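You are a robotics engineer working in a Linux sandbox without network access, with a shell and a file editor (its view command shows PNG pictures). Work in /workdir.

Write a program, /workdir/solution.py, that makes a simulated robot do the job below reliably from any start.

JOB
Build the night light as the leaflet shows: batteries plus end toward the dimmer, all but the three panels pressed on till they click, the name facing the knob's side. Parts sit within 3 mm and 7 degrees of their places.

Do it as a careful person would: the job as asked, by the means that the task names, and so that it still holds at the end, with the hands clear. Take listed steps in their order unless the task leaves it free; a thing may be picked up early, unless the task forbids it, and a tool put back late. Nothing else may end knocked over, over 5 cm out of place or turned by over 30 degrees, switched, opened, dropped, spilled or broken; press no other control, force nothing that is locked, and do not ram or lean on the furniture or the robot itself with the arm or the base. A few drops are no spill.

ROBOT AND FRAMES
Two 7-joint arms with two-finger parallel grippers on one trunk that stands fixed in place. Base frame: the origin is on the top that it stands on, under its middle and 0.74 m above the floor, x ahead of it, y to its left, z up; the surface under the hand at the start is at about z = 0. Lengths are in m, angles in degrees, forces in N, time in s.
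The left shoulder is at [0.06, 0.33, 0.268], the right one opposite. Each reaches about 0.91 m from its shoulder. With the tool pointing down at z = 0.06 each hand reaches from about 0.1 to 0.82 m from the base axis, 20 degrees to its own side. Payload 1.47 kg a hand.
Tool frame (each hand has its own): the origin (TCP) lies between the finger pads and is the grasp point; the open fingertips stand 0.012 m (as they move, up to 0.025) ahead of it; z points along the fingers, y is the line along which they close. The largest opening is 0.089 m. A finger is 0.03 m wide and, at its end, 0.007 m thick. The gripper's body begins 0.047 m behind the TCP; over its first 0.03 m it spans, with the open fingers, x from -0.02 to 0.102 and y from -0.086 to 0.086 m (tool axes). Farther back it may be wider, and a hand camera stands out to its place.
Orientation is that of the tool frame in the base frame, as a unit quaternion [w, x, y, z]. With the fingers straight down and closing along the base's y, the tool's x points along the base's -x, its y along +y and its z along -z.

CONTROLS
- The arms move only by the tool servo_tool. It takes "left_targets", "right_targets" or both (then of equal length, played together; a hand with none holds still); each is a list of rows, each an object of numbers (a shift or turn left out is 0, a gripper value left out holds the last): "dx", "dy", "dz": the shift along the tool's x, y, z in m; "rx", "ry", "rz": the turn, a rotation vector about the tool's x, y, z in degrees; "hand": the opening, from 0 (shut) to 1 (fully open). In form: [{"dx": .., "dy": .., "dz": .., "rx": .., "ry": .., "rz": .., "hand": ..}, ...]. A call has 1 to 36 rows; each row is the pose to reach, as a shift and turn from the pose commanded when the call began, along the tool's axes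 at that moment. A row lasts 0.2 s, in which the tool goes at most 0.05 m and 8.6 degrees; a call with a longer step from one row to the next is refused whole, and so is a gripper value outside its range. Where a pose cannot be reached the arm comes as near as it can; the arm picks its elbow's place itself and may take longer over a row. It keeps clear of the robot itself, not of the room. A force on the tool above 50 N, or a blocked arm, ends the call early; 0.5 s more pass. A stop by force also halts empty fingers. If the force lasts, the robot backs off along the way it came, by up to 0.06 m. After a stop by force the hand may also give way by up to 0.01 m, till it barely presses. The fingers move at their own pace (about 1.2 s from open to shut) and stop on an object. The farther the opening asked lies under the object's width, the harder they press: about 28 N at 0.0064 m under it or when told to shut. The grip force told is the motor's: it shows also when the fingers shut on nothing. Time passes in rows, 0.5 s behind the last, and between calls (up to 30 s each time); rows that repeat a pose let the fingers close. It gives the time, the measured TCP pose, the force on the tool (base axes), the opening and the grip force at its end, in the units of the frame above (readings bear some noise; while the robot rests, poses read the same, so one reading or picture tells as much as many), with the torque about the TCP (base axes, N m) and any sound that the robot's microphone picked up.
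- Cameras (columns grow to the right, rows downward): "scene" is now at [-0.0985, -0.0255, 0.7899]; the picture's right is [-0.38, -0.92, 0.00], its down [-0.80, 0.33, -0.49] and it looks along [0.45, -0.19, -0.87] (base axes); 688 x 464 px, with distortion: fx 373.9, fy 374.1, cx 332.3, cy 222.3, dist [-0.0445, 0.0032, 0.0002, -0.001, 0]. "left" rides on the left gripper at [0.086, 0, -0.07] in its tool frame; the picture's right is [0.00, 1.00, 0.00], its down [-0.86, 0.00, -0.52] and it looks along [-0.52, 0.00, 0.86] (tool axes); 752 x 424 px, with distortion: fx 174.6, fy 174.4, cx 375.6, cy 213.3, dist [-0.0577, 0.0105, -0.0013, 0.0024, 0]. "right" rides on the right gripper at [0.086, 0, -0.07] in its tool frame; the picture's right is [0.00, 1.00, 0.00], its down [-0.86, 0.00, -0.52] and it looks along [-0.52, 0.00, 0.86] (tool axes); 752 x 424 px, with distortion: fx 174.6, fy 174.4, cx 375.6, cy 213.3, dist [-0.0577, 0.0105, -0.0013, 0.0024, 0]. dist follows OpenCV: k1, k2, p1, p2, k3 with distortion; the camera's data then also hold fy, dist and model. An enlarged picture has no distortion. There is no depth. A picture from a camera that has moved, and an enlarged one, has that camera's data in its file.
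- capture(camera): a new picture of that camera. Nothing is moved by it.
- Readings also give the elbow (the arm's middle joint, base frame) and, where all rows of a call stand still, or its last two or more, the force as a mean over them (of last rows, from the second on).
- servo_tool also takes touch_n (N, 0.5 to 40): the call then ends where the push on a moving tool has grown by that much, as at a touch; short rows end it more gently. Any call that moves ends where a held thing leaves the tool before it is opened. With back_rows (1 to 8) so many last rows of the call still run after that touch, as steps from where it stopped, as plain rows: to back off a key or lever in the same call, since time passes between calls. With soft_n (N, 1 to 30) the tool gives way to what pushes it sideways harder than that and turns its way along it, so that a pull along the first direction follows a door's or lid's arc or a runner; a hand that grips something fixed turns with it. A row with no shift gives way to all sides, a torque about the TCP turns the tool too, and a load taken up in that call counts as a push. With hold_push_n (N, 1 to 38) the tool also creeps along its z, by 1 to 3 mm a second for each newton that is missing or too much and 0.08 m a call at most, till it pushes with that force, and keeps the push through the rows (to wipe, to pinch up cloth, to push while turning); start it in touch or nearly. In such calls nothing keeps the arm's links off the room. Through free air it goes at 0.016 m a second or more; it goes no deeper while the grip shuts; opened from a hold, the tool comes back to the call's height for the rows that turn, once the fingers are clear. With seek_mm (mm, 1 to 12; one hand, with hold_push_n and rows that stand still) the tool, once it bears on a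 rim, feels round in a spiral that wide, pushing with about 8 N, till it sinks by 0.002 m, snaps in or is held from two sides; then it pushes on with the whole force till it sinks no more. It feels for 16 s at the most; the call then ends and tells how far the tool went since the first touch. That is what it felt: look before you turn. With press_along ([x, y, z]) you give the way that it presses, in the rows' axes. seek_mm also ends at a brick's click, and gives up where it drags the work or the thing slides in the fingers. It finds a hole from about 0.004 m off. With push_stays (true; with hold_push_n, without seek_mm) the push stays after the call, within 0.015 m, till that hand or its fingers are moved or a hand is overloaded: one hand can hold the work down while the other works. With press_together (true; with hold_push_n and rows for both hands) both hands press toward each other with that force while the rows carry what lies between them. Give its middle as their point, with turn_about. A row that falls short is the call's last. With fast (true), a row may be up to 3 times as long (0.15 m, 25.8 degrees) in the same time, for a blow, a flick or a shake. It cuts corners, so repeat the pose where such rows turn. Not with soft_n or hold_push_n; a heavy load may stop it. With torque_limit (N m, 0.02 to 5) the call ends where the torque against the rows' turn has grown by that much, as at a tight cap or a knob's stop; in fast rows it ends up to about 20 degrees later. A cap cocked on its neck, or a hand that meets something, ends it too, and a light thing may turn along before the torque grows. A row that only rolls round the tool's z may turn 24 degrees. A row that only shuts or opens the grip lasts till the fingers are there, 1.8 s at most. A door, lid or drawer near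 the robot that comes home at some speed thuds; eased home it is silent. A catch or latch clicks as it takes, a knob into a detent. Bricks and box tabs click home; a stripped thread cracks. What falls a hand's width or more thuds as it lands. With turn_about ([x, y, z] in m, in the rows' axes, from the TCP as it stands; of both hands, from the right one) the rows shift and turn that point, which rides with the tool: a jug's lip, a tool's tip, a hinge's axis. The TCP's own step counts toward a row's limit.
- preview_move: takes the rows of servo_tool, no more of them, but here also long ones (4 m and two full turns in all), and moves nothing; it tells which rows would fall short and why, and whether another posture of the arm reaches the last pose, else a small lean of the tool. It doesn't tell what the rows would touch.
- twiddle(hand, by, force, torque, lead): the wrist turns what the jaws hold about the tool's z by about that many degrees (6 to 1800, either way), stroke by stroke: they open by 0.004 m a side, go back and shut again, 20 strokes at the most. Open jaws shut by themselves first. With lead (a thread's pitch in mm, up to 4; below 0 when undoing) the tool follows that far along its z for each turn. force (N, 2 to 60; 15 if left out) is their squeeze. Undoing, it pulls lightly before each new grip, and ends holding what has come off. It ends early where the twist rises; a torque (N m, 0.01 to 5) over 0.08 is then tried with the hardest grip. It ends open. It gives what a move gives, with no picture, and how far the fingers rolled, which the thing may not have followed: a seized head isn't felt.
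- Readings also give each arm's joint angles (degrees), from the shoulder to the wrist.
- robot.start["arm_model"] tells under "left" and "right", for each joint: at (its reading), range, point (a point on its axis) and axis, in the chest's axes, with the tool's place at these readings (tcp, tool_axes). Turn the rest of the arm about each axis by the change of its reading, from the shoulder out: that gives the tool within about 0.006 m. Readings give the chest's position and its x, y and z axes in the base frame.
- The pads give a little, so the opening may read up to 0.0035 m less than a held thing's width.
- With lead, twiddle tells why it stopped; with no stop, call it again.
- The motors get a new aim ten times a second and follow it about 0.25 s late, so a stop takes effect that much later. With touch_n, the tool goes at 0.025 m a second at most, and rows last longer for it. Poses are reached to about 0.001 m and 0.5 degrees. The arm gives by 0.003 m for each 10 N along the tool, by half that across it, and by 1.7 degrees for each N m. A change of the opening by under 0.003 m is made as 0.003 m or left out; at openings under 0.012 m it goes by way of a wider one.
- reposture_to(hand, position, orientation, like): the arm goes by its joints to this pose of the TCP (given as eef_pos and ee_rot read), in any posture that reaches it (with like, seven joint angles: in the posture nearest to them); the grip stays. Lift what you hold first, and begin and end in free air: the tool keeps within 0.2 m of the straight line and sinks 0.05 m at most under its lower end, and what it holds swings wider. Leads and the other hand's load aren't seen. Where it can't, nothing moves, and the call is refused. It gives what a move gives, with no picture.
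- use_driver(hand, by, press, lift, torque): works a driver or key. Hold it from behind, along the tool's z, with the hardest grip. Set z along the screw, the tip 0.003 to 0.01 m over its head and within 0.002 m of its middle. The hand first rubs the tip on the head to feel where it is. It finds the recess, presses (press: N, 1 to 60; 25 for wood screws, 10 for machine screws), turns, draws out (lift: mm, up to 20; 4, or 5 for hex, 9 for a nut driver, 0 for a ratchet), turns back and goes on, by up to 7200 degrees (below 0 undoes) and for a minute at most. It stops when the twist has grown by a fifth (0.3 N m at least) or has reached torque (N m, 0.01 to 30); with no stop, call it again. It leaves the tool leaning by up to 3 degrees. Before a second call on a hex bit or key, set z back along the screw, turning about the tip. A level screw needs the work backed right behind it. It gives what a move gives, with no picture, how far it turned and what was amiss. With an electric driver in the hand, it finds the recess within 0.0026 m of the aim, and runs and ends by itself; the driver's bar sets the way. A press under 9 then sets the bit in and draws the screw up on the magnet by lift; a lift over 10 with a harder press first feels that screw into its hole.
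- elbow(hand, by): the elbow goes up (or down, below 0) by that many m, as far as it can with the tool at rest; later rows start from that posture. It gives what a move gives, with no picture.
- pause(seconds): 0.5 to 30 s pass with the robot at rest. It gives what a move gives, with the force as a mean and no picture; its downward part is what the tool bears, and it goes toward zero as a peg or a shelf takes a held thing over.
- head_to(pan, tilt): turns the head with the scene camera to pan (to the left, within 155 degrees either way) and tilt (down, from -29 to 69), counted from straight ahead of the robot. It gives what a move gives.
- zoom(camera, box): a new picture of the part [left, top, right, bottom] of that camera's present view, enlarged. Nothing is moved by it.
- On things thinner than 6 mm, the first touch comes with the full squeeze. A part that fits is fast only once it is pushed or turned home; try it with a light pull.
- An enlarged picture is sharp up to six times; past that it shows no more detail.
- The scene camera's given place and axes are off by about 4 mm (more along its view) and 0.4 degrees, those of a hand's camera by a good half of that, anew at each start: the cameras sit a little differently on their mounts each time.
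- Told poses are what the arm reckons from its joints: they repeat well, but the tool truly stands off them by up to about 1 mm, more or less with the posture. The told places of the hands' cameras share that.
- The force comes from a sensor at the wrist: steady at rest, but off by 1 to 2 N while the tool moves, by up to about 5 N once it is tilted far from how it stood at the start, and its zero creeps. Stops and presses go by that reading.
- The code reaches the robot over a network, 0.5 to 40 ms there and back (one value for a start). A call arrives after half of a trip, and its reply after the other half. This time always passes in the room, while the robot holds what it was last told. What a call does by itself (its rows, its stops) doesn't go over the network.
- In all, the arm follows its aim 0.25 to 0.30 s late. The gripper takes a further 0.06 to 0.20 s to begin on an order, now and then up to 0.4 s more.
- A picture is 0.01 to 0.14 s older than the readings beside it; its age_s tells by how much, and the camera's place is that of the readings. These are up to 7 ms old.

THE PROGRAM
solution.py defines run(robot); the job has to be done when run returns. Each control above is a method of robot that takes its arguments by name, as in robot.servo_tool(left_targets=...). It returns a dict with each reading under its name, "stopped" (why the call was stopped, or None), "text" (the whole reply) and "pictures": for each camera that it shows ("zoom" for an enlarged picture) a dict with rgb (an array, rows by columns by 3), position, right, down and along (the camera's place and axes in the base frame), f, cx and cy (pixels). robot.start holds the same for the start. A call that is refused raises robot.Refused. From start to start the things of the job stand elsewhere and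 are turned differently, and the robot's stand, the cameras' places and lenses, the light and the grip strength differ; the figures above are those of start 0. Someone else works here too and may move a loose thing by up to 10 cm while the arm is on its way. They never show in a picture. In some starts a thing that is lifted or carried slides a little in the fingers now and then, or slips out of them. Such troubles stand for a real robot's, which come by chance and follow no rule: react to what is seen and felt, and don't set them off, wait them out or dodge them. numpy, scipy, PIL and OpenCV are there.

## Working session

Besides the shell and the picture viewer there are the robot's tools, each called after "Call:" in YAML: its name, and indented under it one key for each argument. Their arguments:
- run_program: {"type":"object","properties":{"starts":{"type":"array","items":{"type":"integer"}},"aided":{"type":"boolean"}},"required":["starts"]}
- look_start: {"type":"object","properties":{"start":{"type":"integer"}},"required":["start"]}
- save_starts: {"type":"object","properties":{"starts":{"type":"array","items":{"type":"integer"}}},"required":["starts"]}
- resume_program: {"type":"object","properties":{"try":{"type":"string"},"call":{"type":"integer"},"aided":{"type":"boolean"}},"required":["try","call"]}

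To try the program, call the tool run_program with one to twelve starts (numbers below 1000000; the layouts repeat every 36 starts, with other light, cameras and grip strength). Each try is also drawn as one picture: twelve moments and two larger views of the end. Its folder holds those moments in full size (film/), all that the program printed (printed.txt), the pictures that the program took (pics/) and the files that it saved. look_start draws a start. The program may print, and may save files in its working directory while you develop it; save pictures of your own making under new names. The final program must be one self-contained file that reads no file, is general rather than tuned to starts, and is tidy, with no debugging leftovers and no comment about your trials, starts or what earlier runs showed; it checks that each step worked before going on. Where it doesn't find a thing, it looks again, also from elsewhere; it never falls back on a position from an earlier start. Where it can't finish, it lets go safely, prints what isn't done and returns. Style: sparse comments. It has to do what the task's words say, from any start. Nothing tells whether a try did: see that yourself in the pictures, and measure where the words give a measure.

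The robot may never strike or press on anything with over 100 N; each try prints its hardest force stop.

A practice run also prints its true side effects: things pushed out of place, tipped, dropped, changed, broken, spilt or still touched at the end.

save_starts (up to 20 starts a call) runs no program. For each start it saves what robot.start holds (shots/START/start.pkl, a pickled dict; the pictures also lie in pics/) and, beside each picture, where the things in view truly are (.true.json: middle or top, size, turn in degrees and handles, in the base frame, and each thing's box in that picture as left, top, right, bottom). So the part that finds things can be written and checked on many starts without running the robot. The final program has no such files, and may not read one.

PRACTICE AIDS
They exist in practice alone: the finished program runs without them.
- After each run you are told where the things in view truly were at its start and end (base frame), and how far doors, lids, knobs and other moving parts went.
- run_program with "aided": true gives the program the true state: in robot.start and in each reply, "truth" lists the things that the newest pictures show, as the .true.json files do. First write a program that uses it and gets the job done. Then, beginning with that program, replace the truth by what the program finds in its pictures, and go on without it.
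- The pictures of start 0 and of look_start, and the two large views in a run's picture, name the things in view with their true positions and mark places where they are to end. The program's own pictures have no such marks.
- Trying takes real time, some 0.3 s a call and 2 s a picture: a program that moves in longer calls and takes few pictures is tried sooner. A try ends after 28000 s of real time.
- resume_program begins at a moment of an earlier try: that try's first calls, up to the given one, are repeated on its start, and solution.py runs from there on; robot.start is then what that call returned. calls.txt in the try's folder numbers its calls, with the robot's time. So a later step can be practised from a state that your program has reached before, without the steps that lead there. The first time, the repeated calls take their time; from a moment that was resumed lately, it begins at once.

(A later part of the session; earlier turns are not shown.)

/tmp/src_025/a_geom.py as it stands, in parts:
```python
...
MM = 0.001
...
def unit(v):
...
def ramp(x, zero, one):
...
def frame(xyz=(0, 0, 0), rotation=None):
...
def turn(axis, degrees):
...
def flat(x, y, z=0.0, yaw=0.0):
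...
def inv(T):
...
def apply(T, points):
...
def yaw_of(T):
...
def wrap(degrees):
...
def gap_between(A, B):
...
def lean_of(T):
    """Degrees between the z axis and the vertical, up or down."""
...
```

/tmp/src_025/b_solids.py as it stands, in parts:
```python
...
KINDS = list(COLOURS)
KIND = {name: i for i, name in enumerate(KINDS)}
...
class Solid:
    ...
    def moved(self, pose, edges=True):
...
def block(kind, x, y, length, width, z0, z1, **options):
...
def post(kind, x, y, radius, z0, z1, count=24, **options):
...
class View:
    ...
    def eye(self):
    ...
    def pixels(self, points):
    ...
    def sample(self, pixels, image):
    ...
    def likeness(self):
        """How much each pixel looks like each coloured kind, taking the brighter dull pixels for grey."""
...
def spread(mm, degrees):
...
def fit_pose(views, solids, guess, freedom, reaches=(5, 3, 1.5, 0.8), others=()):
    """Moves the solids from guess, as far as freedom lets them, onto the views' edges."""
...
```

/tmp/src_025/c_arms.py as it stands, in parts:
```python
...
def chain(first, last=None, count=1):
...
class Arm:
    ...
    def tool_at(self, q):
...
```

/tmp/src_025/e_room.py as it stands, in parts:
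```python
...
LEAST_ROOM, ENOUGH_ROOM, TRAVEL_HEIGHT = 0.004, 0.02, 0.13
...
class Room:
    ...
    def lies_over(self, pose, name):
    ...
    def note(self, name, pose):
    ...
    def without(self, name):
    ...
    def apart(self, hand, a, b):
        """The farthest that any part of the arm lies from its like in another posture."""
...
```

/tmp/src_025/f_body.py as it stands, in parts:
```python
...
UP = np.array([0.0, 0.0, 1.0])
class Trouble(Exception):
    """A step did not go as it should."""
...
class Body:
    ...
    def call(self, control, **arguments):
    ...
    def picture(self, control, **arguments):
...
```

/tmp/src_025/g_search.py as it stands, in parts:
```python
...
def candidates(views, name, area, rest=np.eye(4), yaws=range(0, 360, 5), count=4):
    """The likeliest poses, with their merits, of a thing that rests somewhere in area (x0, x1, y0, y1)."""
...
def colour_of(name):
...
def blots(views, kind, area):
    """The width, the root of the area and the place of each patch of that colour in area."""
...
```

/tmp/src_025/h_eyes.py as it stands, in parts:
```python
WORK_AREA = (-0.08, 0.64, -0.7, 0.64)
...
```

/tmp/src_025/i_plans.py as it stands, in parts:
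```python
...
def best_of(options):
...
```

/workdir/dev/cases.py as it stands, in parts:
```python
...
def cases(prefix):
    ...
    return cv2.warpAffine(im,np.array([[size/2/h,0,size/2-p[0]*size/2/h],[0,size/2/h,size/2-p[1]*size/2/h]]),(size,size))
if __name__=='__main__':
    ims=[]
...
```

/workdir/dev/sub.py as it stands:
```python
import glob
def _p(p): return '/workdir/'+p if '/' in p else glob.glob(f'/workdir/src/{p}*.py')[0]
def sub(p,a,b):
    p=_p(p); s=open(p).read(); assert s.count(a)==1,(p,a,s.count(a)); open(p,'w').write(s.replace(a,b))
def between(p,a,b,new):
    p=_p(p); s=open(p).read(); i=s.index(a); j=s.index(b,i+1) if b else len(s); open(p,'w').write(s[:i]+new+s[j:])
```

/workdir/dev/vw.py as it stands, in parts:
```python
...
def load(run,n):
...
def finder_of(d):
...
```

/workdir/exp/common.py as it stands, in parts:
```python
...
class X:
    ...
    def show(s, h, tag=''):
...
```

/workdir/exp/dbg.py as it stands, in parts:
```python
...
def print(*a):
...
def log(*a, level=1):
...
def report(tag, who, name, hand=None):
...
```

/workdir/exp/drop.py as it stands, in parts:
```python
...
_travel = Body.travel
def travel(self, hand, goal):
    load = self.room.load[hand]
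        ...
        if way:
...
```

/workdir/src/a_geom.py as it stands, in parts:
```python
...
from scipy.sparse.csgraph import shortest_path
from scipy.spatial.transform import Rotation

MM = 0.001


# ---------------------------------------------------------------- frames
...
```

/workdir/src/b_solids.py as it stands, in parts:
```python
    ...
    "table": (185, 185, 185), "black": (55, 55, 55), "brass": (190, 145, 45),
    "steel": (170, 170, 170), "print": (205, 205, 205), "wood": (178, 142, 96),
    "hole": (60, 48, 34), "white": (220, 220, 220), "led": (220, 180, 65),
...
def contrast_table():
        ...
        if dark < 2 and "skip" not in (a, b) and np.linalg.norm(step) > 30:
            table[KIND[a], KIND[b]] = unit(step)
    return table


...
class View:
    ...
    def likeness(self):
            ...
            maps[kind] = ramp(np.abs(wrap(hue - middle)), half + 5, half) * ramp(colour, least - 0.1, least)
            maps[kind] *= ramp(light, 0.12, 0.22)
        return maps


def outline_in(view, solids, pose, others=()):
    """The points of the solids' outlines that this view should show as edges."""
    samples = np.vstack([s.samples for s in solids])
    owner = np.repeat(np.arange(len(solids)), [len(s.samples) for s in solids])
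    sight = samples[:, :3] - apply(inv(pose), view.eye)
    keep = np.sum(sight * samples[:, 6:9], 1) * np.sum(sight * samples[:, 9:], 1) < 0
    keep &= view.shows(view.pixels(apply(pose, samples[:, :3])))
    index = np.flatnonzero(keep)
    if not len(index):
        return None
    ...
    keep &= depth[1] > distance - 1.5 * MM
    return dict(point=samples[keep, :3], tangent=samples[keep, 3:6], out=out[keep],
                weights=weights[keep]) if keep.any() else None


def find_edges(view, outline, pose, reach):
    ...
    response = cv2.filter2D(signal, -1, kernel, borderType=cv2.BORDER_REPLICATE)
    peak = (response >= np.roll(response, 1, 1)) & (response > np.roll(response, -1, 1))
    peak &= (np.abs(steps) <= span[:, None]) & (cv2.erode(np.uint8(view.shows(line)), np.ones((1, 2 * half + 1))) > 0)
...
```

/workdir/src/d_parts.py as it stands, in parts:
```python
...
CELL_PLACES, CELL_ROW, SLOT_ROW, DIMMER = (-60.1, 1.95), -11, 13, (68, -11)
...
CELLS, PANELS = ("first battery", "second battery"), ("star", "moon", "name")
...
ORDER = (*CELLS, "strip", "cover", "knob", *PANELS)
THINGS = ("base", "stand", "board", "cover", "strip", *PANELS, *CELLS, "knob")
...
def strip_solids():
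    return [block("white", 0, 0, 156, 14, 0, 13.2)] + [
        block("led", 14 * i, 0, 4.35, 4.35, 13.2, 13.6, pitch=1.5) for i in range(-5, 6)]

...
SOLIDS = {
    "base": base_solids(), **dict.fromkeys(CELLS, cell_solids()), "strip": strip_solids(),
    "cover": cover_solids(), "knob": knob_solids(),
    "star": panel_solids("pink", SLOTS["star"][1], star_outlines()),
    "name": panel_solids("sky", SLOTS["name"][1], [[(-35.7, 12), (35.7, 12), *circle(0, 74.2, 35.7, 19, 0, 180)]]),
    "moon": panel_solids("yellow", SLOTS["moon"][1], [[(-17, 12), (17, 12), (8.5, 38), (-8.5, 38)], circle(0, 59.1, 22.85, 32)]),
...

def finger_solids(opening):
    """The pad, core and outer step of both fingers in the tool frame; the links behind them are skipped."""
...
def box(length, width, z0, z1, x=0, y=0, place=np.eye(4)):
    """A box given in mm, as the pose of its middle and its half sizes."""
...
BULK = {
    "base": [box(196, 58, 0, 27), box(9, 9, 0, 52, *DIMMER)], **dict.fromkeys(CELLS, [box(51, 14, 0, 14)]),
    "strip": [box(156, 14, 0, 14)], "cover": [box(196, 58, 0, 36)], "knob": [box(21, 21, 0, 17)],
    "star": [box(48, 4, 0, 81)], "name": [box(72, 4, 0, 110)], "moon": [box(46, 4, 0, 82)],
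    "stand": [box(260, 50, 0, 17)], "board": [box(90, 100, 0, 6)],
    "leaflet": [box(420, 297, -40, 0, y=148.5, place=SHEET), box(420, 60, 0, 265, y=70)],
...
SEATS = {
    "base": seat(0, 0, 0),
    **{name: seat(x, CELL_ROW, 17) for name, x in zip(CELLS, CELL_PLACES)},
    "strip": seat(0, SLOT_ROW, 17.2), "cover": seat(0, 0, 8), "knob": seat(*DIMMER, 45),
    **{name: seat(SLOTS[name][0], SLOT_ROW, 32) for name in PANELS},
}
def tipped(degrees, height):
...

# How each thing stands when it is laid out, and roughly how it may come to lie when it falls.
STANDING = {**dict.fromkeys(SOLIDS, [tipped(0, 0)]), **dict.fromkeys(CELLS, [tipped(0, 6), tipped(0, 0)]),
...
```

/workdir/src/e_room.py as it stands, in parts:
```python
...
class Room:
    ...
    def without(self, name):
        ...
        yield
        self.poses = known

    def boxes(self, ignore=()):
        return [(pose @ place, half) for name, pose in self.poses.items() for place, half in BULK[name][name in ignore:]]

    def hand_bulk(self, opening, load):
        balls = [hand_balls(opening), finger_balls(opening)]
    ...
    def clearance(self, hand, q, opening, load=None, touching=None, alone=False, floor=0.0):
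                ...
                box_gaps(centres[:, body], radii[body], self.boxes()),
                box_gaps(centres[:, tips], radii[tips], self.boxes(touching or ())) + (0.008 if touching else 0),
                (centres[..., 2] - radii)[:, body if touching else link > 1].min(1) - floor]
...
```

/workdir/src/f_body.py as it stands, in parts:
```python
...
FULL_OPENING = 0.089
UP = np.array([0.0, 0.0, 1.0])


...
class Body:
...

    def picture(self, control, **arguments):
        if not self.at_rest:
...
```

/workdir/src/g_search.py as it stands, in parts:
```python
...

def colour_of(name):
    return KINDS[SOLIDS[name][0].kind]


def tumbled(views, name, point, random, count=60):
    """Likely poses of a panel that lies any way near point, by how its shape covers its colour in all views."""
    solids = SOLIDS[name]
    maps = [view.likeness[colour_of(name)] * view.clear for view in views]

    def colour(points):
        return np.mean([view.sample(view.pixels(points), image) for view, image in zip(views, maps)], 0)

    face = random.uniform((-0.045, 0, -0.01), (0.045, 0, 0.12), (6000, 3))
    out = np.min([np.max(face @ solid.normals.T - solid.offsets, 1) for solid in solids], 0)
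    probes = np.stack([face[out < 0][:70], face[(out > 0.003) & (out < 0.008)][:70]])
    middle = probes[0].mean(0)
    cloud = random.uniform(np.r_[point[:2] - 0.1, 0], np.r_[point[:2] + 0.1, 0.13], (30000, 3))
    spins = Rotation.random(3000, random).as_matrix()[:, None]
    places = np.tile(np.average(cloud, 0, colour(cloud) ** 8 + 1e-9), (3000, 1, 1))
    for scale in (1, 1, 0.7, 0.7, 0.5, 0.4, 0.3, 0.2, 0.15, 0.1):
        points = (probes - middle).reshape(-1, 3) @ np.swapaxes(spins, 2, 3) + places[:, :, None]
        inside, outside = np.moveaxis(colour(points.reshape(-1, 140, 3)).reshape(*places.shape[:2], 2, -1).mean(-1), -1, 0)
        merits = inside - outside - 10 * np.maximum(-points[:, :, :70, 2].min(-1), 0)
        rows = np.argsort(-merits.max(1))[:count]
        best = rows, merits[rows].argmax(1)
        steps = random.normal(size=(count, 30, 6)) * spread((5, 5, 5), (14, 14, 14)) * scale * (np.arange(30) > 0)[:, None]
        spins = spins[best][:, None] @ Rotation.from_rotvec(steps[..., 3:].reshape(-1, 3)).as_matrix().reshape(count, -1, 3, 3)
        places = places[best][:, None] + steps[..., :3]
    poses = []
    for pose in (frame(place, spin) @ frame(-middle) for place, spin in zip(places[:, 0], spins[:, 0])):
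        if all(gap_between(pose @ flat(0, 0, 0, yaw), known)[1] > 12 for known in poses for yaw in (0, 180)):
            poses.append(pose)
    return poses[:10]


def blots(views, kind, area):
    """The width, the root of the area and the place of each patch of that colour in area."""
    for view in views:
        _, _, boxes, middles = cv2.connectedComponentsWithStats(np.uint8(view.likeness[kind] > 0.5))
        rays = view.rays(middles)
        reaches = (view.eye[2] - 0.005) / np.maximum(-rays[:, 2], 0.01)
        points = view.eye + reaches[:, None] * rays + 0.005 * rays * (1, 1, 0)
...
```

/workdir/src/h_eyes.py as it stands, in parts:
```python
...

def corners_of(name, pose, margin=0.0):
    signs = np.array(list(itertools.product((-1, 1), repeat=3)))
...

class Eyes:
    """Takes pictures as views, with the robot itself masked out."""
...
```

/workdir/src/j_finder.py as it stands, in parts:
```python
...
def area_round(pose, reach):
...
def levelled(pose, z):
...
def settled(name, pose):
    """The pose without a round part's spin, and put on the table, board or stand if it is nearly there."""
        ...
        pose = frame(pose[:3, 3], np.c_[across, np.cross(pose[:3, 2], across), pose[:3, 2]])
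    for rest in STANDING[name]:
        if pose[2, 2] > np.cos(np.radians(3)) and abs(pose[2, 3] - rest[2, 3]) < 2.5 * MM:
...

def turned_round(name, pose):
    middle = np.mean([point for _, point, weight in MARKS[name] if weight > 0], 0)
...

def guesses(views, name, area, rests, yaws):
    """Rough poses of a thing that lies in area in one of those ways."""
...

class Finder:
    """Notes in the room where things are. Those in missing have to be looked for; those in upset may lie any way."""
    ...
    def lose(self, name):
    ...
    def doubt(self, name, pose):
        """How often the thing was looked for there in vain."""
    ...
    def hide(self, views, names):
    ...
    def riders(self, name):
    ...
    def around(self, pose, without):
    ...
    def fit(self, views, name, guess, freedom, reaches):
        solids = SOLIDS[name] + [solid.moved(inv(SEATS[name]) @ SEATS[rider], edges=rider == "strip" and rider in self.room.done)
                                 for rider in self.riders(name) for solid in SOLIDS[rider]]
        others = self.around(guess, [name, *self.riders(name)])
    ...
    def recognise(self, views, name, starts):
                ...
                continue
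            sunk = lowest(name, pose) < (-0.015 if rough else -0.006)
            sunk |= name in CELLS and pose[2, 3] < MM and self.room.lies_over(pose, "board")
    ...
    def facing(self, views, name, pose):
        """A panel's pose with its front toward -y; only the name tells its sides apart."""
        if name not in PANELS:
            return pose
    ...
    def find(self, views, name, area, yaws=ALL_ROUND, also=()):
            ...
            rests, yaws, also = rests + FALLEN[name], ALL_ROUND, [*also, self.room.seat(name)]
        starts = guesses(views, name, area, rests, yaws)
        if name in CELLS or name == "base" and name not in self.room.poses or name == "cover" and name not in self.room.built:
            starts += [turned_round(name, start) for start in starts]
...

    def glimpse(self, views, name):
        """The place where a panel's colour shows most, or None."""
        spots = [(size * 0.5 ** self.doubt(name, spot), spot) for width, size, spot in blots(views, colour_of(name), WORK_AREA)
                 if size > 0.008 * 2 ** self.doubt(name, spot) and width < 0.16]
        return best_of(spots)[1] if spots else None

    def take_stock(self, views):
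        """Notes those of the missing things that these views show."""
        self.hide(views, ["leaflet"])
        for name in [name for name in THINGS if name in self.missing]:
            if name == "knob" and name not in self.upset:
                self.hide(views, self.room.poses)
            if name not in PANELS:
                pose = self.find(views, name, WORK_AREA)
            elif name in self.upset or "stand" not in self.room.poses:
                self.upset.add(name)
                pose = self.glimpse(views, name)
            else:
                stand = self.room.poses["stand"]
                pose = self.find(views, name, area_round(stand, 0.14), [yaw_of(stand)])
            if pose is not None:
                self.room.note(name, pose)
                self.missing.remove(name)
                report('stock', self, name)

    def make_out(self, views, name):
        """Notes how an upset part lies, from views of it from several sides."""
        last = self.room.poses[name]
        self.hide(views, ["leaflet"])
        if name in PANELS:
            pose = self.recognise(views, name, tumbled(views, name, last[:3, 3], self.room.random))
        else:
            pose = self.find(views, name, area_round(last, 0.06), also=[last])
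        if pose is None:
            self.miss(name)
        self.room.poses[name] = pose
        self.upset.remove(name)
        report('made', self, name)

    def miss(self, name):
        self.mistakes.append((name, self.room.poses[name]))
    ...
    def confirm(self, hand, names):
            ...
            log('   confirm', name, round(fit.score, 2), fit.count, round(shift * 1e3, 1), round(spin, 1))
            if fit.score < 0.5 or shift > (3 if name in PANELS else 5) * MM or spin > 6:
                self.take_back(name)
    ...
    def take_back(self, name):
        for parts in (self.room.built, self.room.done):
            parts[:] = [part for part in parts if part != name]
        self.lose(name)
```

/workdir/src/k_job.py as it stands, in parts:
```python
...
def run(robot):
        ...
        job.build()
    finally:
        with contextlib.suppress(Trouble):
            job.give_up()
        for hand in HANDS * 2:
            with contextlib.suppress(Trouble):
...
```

View /workdir/pics/m.png

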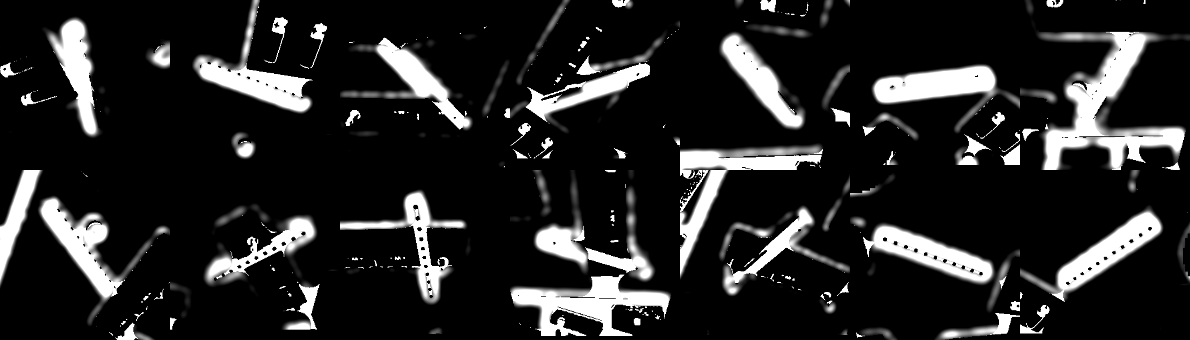

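```bash
cd /workdir/dev && cat > /tmp/e4.py <<'EOF'
from sub import *
# ---- solids
sub('b','"steel": (170, 170, 170),','"steel": (170, 170, 170), "metal": (190, 190, 190),')
sub('b','''            table[KIND[a], KIND[b]] = unit(step)
''','''            table[KIND[a], KIND[b]] = unit(step)
    table[KIND["metal"], KIND["table"]] = unit(np.ones(3))
''')
sub('b','''    return dict(point=samples[keep, :3], tangent=samples[keep, 3:6], out=out[keep],
                weights=weights[keep]) if keep.any() else None''','''    # Bare metal may look lighter or darker than the table.
    either = (own == KIND["metal"]) & (kind[1] == KIND["table"])
    return dict(point=samples[keep, :3], tangent=samples[keep, 3:6], out=out[keep],
                weights=weights[keep], either=either[keep]) if keep.any() else None''')
sub('b','''    peak = (response >= np.roll''','''    response = np.where(outline["either"][:, None], np.abs(response), response)
    peak = (response >= np.roll''')
sub('b','''            maps[kind] *= ramp(light, 0.12, 0.22)
        return maps
''','''            maps[kind] *= ramp(light, 0.12, 0.22)
        maps["metal"] = self.pale_bars(np.float32((colour < 0.22) & (light > 0.5)))
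        return maps

    def pale_bars(self, pale):
        """Where pale pixels are not the table: they have sharp edges, or are narrow."""
        light = np.log(self.smooth.sum(2) + 60)
        fine = np.abs(cv2.GaussianBlur(light, (0, 0), 0.8) - cv2.GaussianBlur(light, (0, 0), 2))
        edges = ramp(fine - 2.5 * np.median(fine), 0.002, 0.01) * cv2.erode(pale, np.ones((9, 9)))
        wide = cv2.morphologyEx(pale, cv2.MORPH_OPEN, cv2.getStructuringElement(cv2.MORPH_ELLIPSE, (41, 41)))
        return pale * np.maximum(ramp(cv2.GaussianBlur(edges, (0, 0), 5), 0.05, 0.3), 1 - wide)
''')
# ---- parts
sub('d','''        block("led", 14 * i, 0, 4.35, 4.35, 13.2, 13.6, pitch=1.5) for i in range(-5, 6)]''','''        block("led", 14 * i, 0, 4.35, 4.35, 13.2, 13.6, pitch=1.5) for i in range(-5, 6)] + [
        post("hole", x, 0, 2.5, -0.02, 0, 16) for x in (-60, 60)]''')
sub('d','''def finger_solids(''','''# The bare shapes by which the two long parts are seen when they are not the right way up.
PLAIN = {"cover": SOLIDS["cover"][:1], "strip": [block("metal", 0, 0, 156, 14, 0, 13.2)]}


def finger_solids(''')
sub('d','''"base": [box(196, 58, 0, 27), box(9, 9, 0, 52, *DIMMER)], **dict.fromkeys(CELLS, [box(51, 14, 0, 14)]),
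    "strip": [box(156, 14, 0, 14)],''','''"base": [box(196, 58, 0, 13), box(166, 21, 0, 25, -7, CELL_ROW), box(9, 9, 0, 52, *DIMMER)],
    **dict.fromkeys(CELLS, [box(51, 14, 0, 14)]), "strip": [box(156, 14, 0, 13.2)],''')
between('d','# How each thing stands when',None,'''def resting(name, *turns):
    """Poses in which a part that is turned like that lies on the table, with its middle over the origin."""
    middle, half = BULK[name][0]
    return [frame(np.abs(spin[2]) @ half * UP, spin) @ inv(middle) for spin in itertools.starmap(turn, turns)]


# How each thing stands when it is laid out or has landed well, and roughly how else the small ones may fall.
STANDING = {**dict.fromkeys(SOLIDS, [tipped(0, 0)]), **dict.fromkeys(CELLS, [tipped(0, 6), tipped(0, 0)]),
            **dict.fromkeys(PANELS, [tipped(0, 5)]), "knob": [tipped(0, 0), tipped(0, 16.5), tipped(0, 44)]}
FALLEN = {**dict.fromkeys(CELLS, [tipped(0, 12), tipped(0, 22)]), "knob": [tipped(90, 11), tipped(90, 55), tipped(180, 17)]}
# How a part can be set on the table, in stages that lead to its seat: a long part is turned over by way of its end.
RESTS = {
    **{name: [resting(name, ("x", 0))] for name in CELLS},
    **{name: [resting(name, ("x", 90), ("x", -90))] for name in PANELS},
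    **{name: [resting(name, ("x", 0)), resting(name, ("y", 90), ("y", -90)), resting(name, ("x", 90), ("x", -90), ("x", 180))]
       for name in PLAIN},
    "knob": [resting("knob", ("x", degrees)) for degrees in (0, 90, 180)],
}


def middle_of(name, pose):
    return (pose @ BULK[name][0][0])[:3, 3]


def corners_of(name, pose, margin=0.0):
    signs = np.array(list(itertools.product((-1, 1), repeat=3)))
    return np.vstack([apply(pose @ place, signs * (half + margin)) for place, half in BULK[name]])


def lowest(solids, pose):
    return min(apply(pose, solid.corners)[:, 2].min() for solid in solids)


def stands(name, pose):
    return pose[2, 2] > 0.9999 and any(abs(pose[2, 3] - rest[2, 3]) < 0.5 * MM for rest in STANDING[name])


def holder_of(name, pose):
    """The board or stand that the part is in, if any."""
    if not stands(name, pose) or pose[2, 3] < MM:
        return None
    return "board" if name in CELLS else "stand" if name in PANELS else None
''')
between('h','def corners_of(','class Eyes','')
sub('f','UP = np.array([0.0, 0.0, 1.0])\n','')
sub('a','MM = 0.001\n','MM = 0.001\nUP = np.array([0.0, 0.0, 1.0])\n')
# ---- room
sub('e','BULK[name][name in ignore:]]','BULK[name][2 * (name in ignore):]]')
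sub('e','+ (0.008 if touching else 0)','+ (0.0055 if touching else 0)')
sub('e','''    def hand_bulk(''','''    def travel_height(self, point):
        """How high a hand and its load have to be to get away from over point."""
        tops = [corners_of(name, pose)[:, 2].max() + 0.02 for name, pose in self.poses.items()
                if name in ORDER and np.linalg.norm((middle_of(name, pose) - point)[:2]) < 0.12]
        return max([TRAVEL_HEIGHT, *tops])

    def climb(self, name, pose):
        """How far a part has to be raised from there to travel."""
        with self.without(name):
            return max(self.travel_height(middle_of(name, pose)) - corners_of(name, pose)[:, 2].min(), 0.04)

    def hand_bulk(''')
sub('e','''        yield
        self.poses = known''','''        try:
            yield
        finally:
            self.poses = known''')
# ---- body
between('f','    def travel(','    def picture(','''    def reposture(self, hand, q, halvings=2):
        tool = self.room.arms[hand].tool_at(q)[0]
        x, y, z, w = Rotation.from_matrix(tool[:3, :3]).as_quat().tolist()
        try:
            reply = self.call("reposture_to", hand=hand, position=tool[:3, 3].tolist(),
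                              orientation=[w, x, y, z], like=np.degrees(q).tolist())
        except Trouble:
            if not halvings:
                raise
            self.reposture(hand, (self.room.posture[hand] + q) / 2, halvings - 1)
            return self.reposture(hand, q, halvings - 1)
        if reply["stopped"]:
            raise Trouble(reply["stopped"])
        if self.room.apart(hand, q, self.room.posture[hand]) > 0.08:
            raise Trouble(f"the {hand} arm took another posture")

    def travel(self, hand, goal):
        """Takes the arm to a posture by a free way; one that can't be reached is not planned again."""
        if self.room.apart(hand, goal, self.room.posture[hand]) < 0.004:
            return
        self.room.barred[hand].append(goal)
        way = self.room.way(hand, goal)
        if way is None:
            raise Trouble(f"the {hand} arm has no free way")
        for node in way:
            start = self.room.posture[hand]
            for q in np.linspace(start, node, int(np.max(np.abs(node - start) / (1, 1, 1, 1, 1, 1, 2))) + 2)[1:]:
                self.reposture(hand, q)
        self.room.barred[hand].pop()

''')
# ---- search
between('g','def colour_of(','def blots(','''def colour_of(name):
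    return KINDS[PLAIN.get(name, SOLIDS[name])[0].kind]


def tumbled(views, name, point, random, count=80):
    """Likely poses of a part that lies any way near point, by how its shape covers its colour in all views."""
    solids, (middle, half) = PLAIN.get(name, SOLIDS[name]), BULK[name][0]
    maps = [view.likeness[colour_of(name)] * view.clear for view in views]

    def colour(points):
        return np.mean([view.sample(view.pixels(points), image) for view, image in zip(views, maps)], 0)

    near = random.uniform(-1, 1, (9000, 3)) * (half + 0.014) * (1, name in PLAIN, 1)
    out = np.min([np.max(apply(middle, near) @ solid.normals.T - solid.offsets, 1) for solid in solids], 0)
    rim = 0.007 if name == "strip" else 0.003
    probes = np.vstack([near[(out < 0) & (out > -0.004 if name in PLAIN else True)][:70], near[(out > rim) & (out < rim + 0.005)][:70]])
    cloud = random.uniform(np.r_[point[:2] - 0.14, 0], np.r_[point[:2] + 0.14, 0.11], (300, 400, 3))
    weights = np.float64(colour(cloud)).ravel() ** 8 + 1e-9
    places = random.choice(cloud.reshape(-1, 3), (20000, 1), p=weights / weights.sum())
    spins = Rotation.random(20000, random).as_matrix()[:, None]
    for scale in (1.4, 1, 1, 0.7, 0.7, 0.5, 0.5, 0.4, 0.3, 0.2, 0.15, 0.1, 0.1):
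        points = probes @ np.swapaxes(spins, 2, 3) + places[:, :, None]
        inside, outside = np.moveaxis(colour(points.reshape(-1, 140, 3)).reshape(*places.shape[:2], 2, -1).mean(-1), -1, 0)
        merits = inside - (0.5 if name == "cover" else 1) * outside - 10 * np.maximum(-points[:, :, :70, 2].min(-1), 0)
        rows = np.argsort(-merits.max(1))[:count]
        best = rows, merits[rows].argmax(1)
        sway = np.r_[np.full(3, 0.005), 0.009 / np.maximum(np.hypot(np.roll(half, 1), np.roll(half, 2)), 0.03)]
        steps = random.normal(size=(count, 30, 6)) * sway * scale * (np.arange(30) > 0)[:, None]
        spins = spins[best][:, None] @ Rotation.from_rotvec(steps[..., 3:].reshape(-1, 3)).as_matrix().reshape(count, -1, 3, 3)
        places = places[best][:, None] + steps[..., :3]
    corners, poses = np.vstack([solid.corners for solid in solids]), []
    for pose in (frame(place, spin) @ inv(middle) for place, spin in zip(places[:, 0], spins[:, 0])):
        if all(cdist(apply(pose, corners), apply(known, corners)).min(1).max() > 0.006 for known in poses):
            poses.append(pose)
    return poses[:16]


''')
sub('a','from scipy.spatial.transform','from scipy.spatial.distance import cdist\nfrom scipy.spatial.transform')
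sub('g','''def blots(views, kind, area):
    """The width, the root of the area and the place of each patch of that colour in area."""''','''def blots(views, kind, area, height):
    """The width, the root of the area and the place of each patch of that colour in area, if it is at that height."""''')
sub('g','(view.eye[2] - 0.005)','(view.eye[2] - height)')
# ---- finder
between('j','    for rest in STANDING[name]:','def turned_round','''    for rest in itertools.chain(STANDING[name], *RESTS[name]):
        if pose[2, :3] @ rest[2, :3] > np.cos(np.radians(3)) and abs(middle_of(name, pose)[2] - middle_of(name, rest)[2]) < 2.5 * MM:
            return levelled(pose @ inv(rest), 0) @ rest
    return pose


''')
between('j','def guesses(','class Finder','''def knob_guesses(views, area, rests):
    """Rough poses of the knob, from dark patches that are about as wide as it."""
    for rest in rests:
        band = apply(rest, 0.004 * UP)
        spots = [(abs(width - 0.022), spot) for kind in ("black", "jet")
                 for width, _, spot in blots(views, kind, area, band[2] + MM) if 0.012 < width < 0.045]
        spots = [spot for _, spot in sorted(spots, key=lambda option: option[0])]
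        spots = [spot for i, spot in enumerate(spots) if all(gap_between(spot, known)[0] > 0.004 for known in spots[:i])]
        for spot, yaw in itertools.product(*((spots[:10], range(0, 360, 30)) if lean_of(rest) > 20 else (spots[:20], [0]))):
            yield spot @ flat(0, 0, 0, yaw) @ frame(band * (-1, -1, 0)) @ rest


def guesses(views, name, area, rests, yaws):
    """Rough poses of a thing that lies in area in one of those ways."""
    if name == "knob":
        return list(knob_guesses(views, area, rests))
    found = [option for rest in rests for option in candidates(views, name, area, rest, yaws)]
    return [pose for merit, pose in sorted(found, key=lambda option: -option[0])[:4 * len(rests[:3])] if merit > 0.25]


def right_way(views, name, pose, others):
    """Of the poses in which a long part fills the same space, the one in which its slots, lights or holes show."""
    middle, (body, *details) = BULK[name][0][0], SOLIDS[name]
    turns = [("x", 90), ("x", -90)] if name == "strip" else [("y", 180), ("z", 180)]
    alike = [pose @ middle @ frame(rotation=turn(*spin)) @ inv(middle) for spin in [("x", 0), ("x", 180), *turns]]
    fits = [fit_pose(views, [body.moved(np.eye(4), edges=False), *details], guess, spread((3, 1, 1), (3, 0.5, 0.5)),
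                     (6, 4, 2, 1.2), others) for guess in alike]
    log('   right way', [(f.count, f.total) for f in fits], level=2)
    merits = [fit.count - 0.3 * fit.total for fit in fits]
    return alike[np.argmax(merits)] if name == "cover" else fits[np.argmax(merits)].pose if max(merits) > 0 else None


''')
sub('j','''        solids = SOLIDS[name] + [solid.moved(inv(SEATS[name]) @ SEATS[rider], edges=rider == "strip" and rider in self.room.done)
                                 for rider in self.riders(name) for solid in SOLIDS[rider]]''','''        solids = PLAIN[name] if name in PLAIN and (name in self.upset or guess[2, 2] < 0.8) else SOLIDS[name]
        solids = solids + [solid.moved(inv(SEATS[name]) @ SEATS[rider], edges=rider == "strip" and rider in self.room.done)
                           for rider in self.riders(name) for solid in SOLIDS[rider]]''')
sub('j','sunk = lowest(name, pose) <','sunk = lowest(SOLIDS[name], pose) <')
sub('j','''        """A panel's pose with its front toward -y; only the name tells its sides apart."""
''','''        """The pose put the right way round. A panel has its front toward -y; only the name tells its sides apart."""
        if name in PLAIN and name in self.upset:
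            pose = right_way(views, name, pose, self.around(pose, [name]))
            return None if pose is None else settled(name, pose)
''')
sub('j','''        starts = guesses(views, name, area, rests, yaws)
''','''        starts = [start for start in guesses(views, name, area, rests, yaws) if lowest(SOLIDS[name], start) < 0.009
                  or any(self.room.lies_over(start, thing) for thing in ("base", "stand", "board"))]
''')
between('j','    def glimpse(','    def miss(','''    def glimpse(self, views, name):
        """The place where a large part's colour shows most, or None."""
        for view in views:
            view.likeness[colour_of(name)] *= view.clear
        spots = [(size * 0.5 ** self.doubt(name, spot), spot) for width, size, spot in blots(views, colour_of(name), WORK_AREA, 0.01)
                 if size > 0.008 * 2 ** self.doubt(name, spot) and width < 3 * BULK[name][0][1].max()]
        return best_of(spots)[1] if spots else None

    def take_stock(self, views):
        """Notes those of the missing things that these views show."""
        self.hide(views, ["leaflet"])
        for name in [name for name in THINGS if name in self.missing]:
            if name == "knob" and name not in self.upset or name in PLAIN and name in self.upset:
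                self.hide(views, set(self.room.poses) - self.missing)
            if name in PANELS and "stand" not in self.room.poses:
                self.upset.add(name)
            if name in self.upset and name not in FALLEN:
                pose = self.glimpse(views, name)
            elif name in PANELS:
                stand = self.room.poses["stand"]
                pose = self.find(views, name, area_round(stand, 0.14), [yaw_of(stand)])
            else:
                pose = self.find(views, name, WORK_AREA)
            if pose is not None:
                self.room.note(name, pose)
                self.missing.remove(name)
                report('stock', self, name)
            elif name in PANELS:
                self.upset.add(name)

    def make_out(self, views, name):
        """Notes how an upset part lies, from views of it from several sides."""
        last = self.room.poses[name]
        self.hide(views, ["leaflet"])
        if name in FALLEN:
            pose = self.find(views, name, area_round(last, 0.14), also=[last])
        else:
            pose = self.recognise(views, name, tumbled(views, name, middle_of(name, last), self.room.random))
        if pose is None:
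            self.miss(name)
        self.room.poses[name] = pose
        if np.linalg.norm((middle_of(name, pose) - middle_of(name, last))[:2]) < 0.07:
            self.upset.remove(name)
        report('made', self, name)

''')
sub('j','''            if fit.score < 0.5 or shift > (3 if name in PANELS else 5) * MM or spin > 6:''','''            hidden = name in self.room.done and fit.total < 40
            if not hidden and (fit.score < 0.5 or shift > (3 if name in PANELS else 5) * MM or spin > 6):''')
sub('j','''            parts[:] = [part for part in parts if part != name]
        self.lose(name)''','''            parts[:] = [part for part in parts if part != name]
        self.upset.add(name)''')
EOF
PYTHONPATH=. python3 /tmp/e4.py && cat > t_glimpse.py <<'EOF'
from cases import *
from multiprocessing import Pool
def one(c):
    t0=time.time(); name=c['name']; S=[load(c['run'],n) for n in c['scene']]; d=S[0][1]; F=finder_of(d); L=[]; env.log=lambda *a,**k:L.append(' '.join(map(str,a[1:])).replace("'",'').replace(', ',','))
    F.room.random=np.random.default_rng(int(sys.argv[3]) if len(sys.argv)>3 else 0)
    F.room.poses.pop(name,None); F.lose(name); F.take_stock([v for v,_ in S]); L.clear()
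    e0=(F.room.poses[name][:2,3]-c['truth']['centre'][:2])*1e3 if name not in F.missing else np.full(2,999.)
    V=[load(c['run'],n)[0] for n in c['hand']]; F.room.poses[name]=flat(*c['mid'][:2])
    try: F.make_out(V,name)
    except Trouble as t: return f"{c['run'][-2:]} {name} g{np.linalg.norm(e0):.0f} FAIL n{len(V)} {L}",None
    P=F.room.poses[name]; e=(middle_of(name,P)-c['truth']['centre'])*1e3
    return f"{c['run'][-2:]} {name} n{len(V)} g{np.linalg.norm(e0):.0f} err {e.round(1)} tilt {np.degrees(np.arccos(np.clip(P[2,2],-1,1))):.0f}/{c['truth'].get('tilt')} yaw {wrap(yaw_of(P)-c['truth']['yaw']):.0f} {time.time()-t0:.0f}s "+(' '.join(l[:70] for l in L) if len(sys.argv)<=3 else ''),P
if __name__=='__main__':
    C=[c for c in cases(sys.argv[1]) if c['name'] in sys.argv[2]]; R=Pool(2).map(one,C)
    for r in R: print(r[0])
    pickle.dump([(c,r[1]) for c,r in zip(C,R)],open(f'fallen{sys.argv[1]}.pkl','wb'))
EOF
OMP_NUM_THREADS=1 python3 t_glimpse.py 027 strip,cover
```

```text
29 strip n3 g34 err [-0.   3.4 12.2] tilt 103/90 yaw -0 4s strip 16 [0.75/322/z21/t101,0.72/309/z18/t82,0.64/274/z4/t21,0.63/274/ [(71,116),(68,164),(56,396),(25,96)]
29 cover n3 g37 err [ 0.4  0.4 -0.7] tilt 39/39 yaw -0 5s cover 16 [0.93/508/z18/t39,0.92/505/z18/t39,0.92/500/z46/t141,0.91/497 [(93,513),(0,0),(0,0),(463,510)]
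30 cover n3 g41 err [-0.3 -1.1 -0.5] tilt 10/10 yaw -0 5s cover 16 [0.94/534/z52/t170,0.94/534/z17/t10,0.94/533/z52/t170] [(0,0),(50,516),(508,516),(0,0)]
31 strip n3 g18 err [ 0.1  0.6 -0.1] tilt 169/169 yaw -0 4s strip 16 [0.89/359/z23/t93,0.89/359/z22/t88,0.79/318/z29/t168,0.76/307 [(36,134),(45,156),(96,96),(33,396)]
32 strip n3 g606 err [ 1.1 -1.5  2.5] tilt 107/90 yaw -0 4s strip 16 [0.68/294/z12/t108,0.63/273/z12/t73] [(22,36),(23,144),(54,396),(28,96)]
32 cover n3 g70 err [-0.1 -0.2 -0.5] tilt 17/16 yaw -0 5s cover 16 [0.92/432/z14/t17,0.92/431/z49/t163,0.92/431/z14/t17,0.91/430 [(48,516),(0,0),(0,0),(478,516)]
33 strip n3 g715 err [-0.5  1.4  1.2] tilt 107/90 yaw 180 4s strip 16 [0.82/349/z10/t108,0.82/348/z10/t108,0.70/304/z14/t106,0.70/3 [(21,32),(33,161),(33,396),(25,96)]
33 cover n3 g629 err [-1.1 -0.7 -0.5] tilt 27/153 yaw 0 4s cover 16 [0.95/483/z45/t153,0.94/482/z45/t153,0.94/481/z45/t153,0.94/4 [(0,0),(164,516),(133,516),(0,0)]
34 strip n3 g669 err [ 0.6  0.7 -1.3] tilt 1/0 yaw -180 4s strip 16 [0.89/331/z18/t89,0.89/328/z18/t91,0.85/347/z12/t1,0.85/346/z [(58,131),(16,171),(395,395),(48,96)]
34 cover n3 g10 err [ 0.7  0.3 -1.8] tilt 174/174 yaw -180 4s cover 16 [0.98/539/z1/t6,0.97/537/z37/t174,0.97/537/z1/t6] [(123,516),(0,0),(0,0),(141,516)]
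35 strip n3 g513 err [-0.4  1.  -1.2] tilt 165/165 yaw -179 4s strip 16 [0.89/376/z15/t15,0.89/375/z27/t165,0.89/374/z27/t165,0.89/37 [(23,396),(96,96),(48,157),(78,253)]
35 cover n3 g101 err [ 0.1  0.4 -0.7] tilt 13/13 yaw 0 4s cover 16 [0.90/446/z61/t167,0.90/446/z26/t13,0.90/445/z61/t167,0.90/44 [(429,449),(0,0),(0,0),(35,495)]
t6 strip n3 g13 err [-1.5  0.4  0.8] tilt 14/0 yaw -180 4s strip 16 [0.78/338/z7/t106,0.74/320/z10/t105] [(52,114),(13,149),(396,396),(30,96)]
t6 cover n3 g10 err [0.7 0.1 0. ] tilt 0/0 yaw -0 3s cover 16 [0.87/501/z0/t0,0.87/500/z0/t0,0.87/499/z36/t180,0.87/499/z0/ [(487,516),(0,0),(0,0),(53,516)]
```

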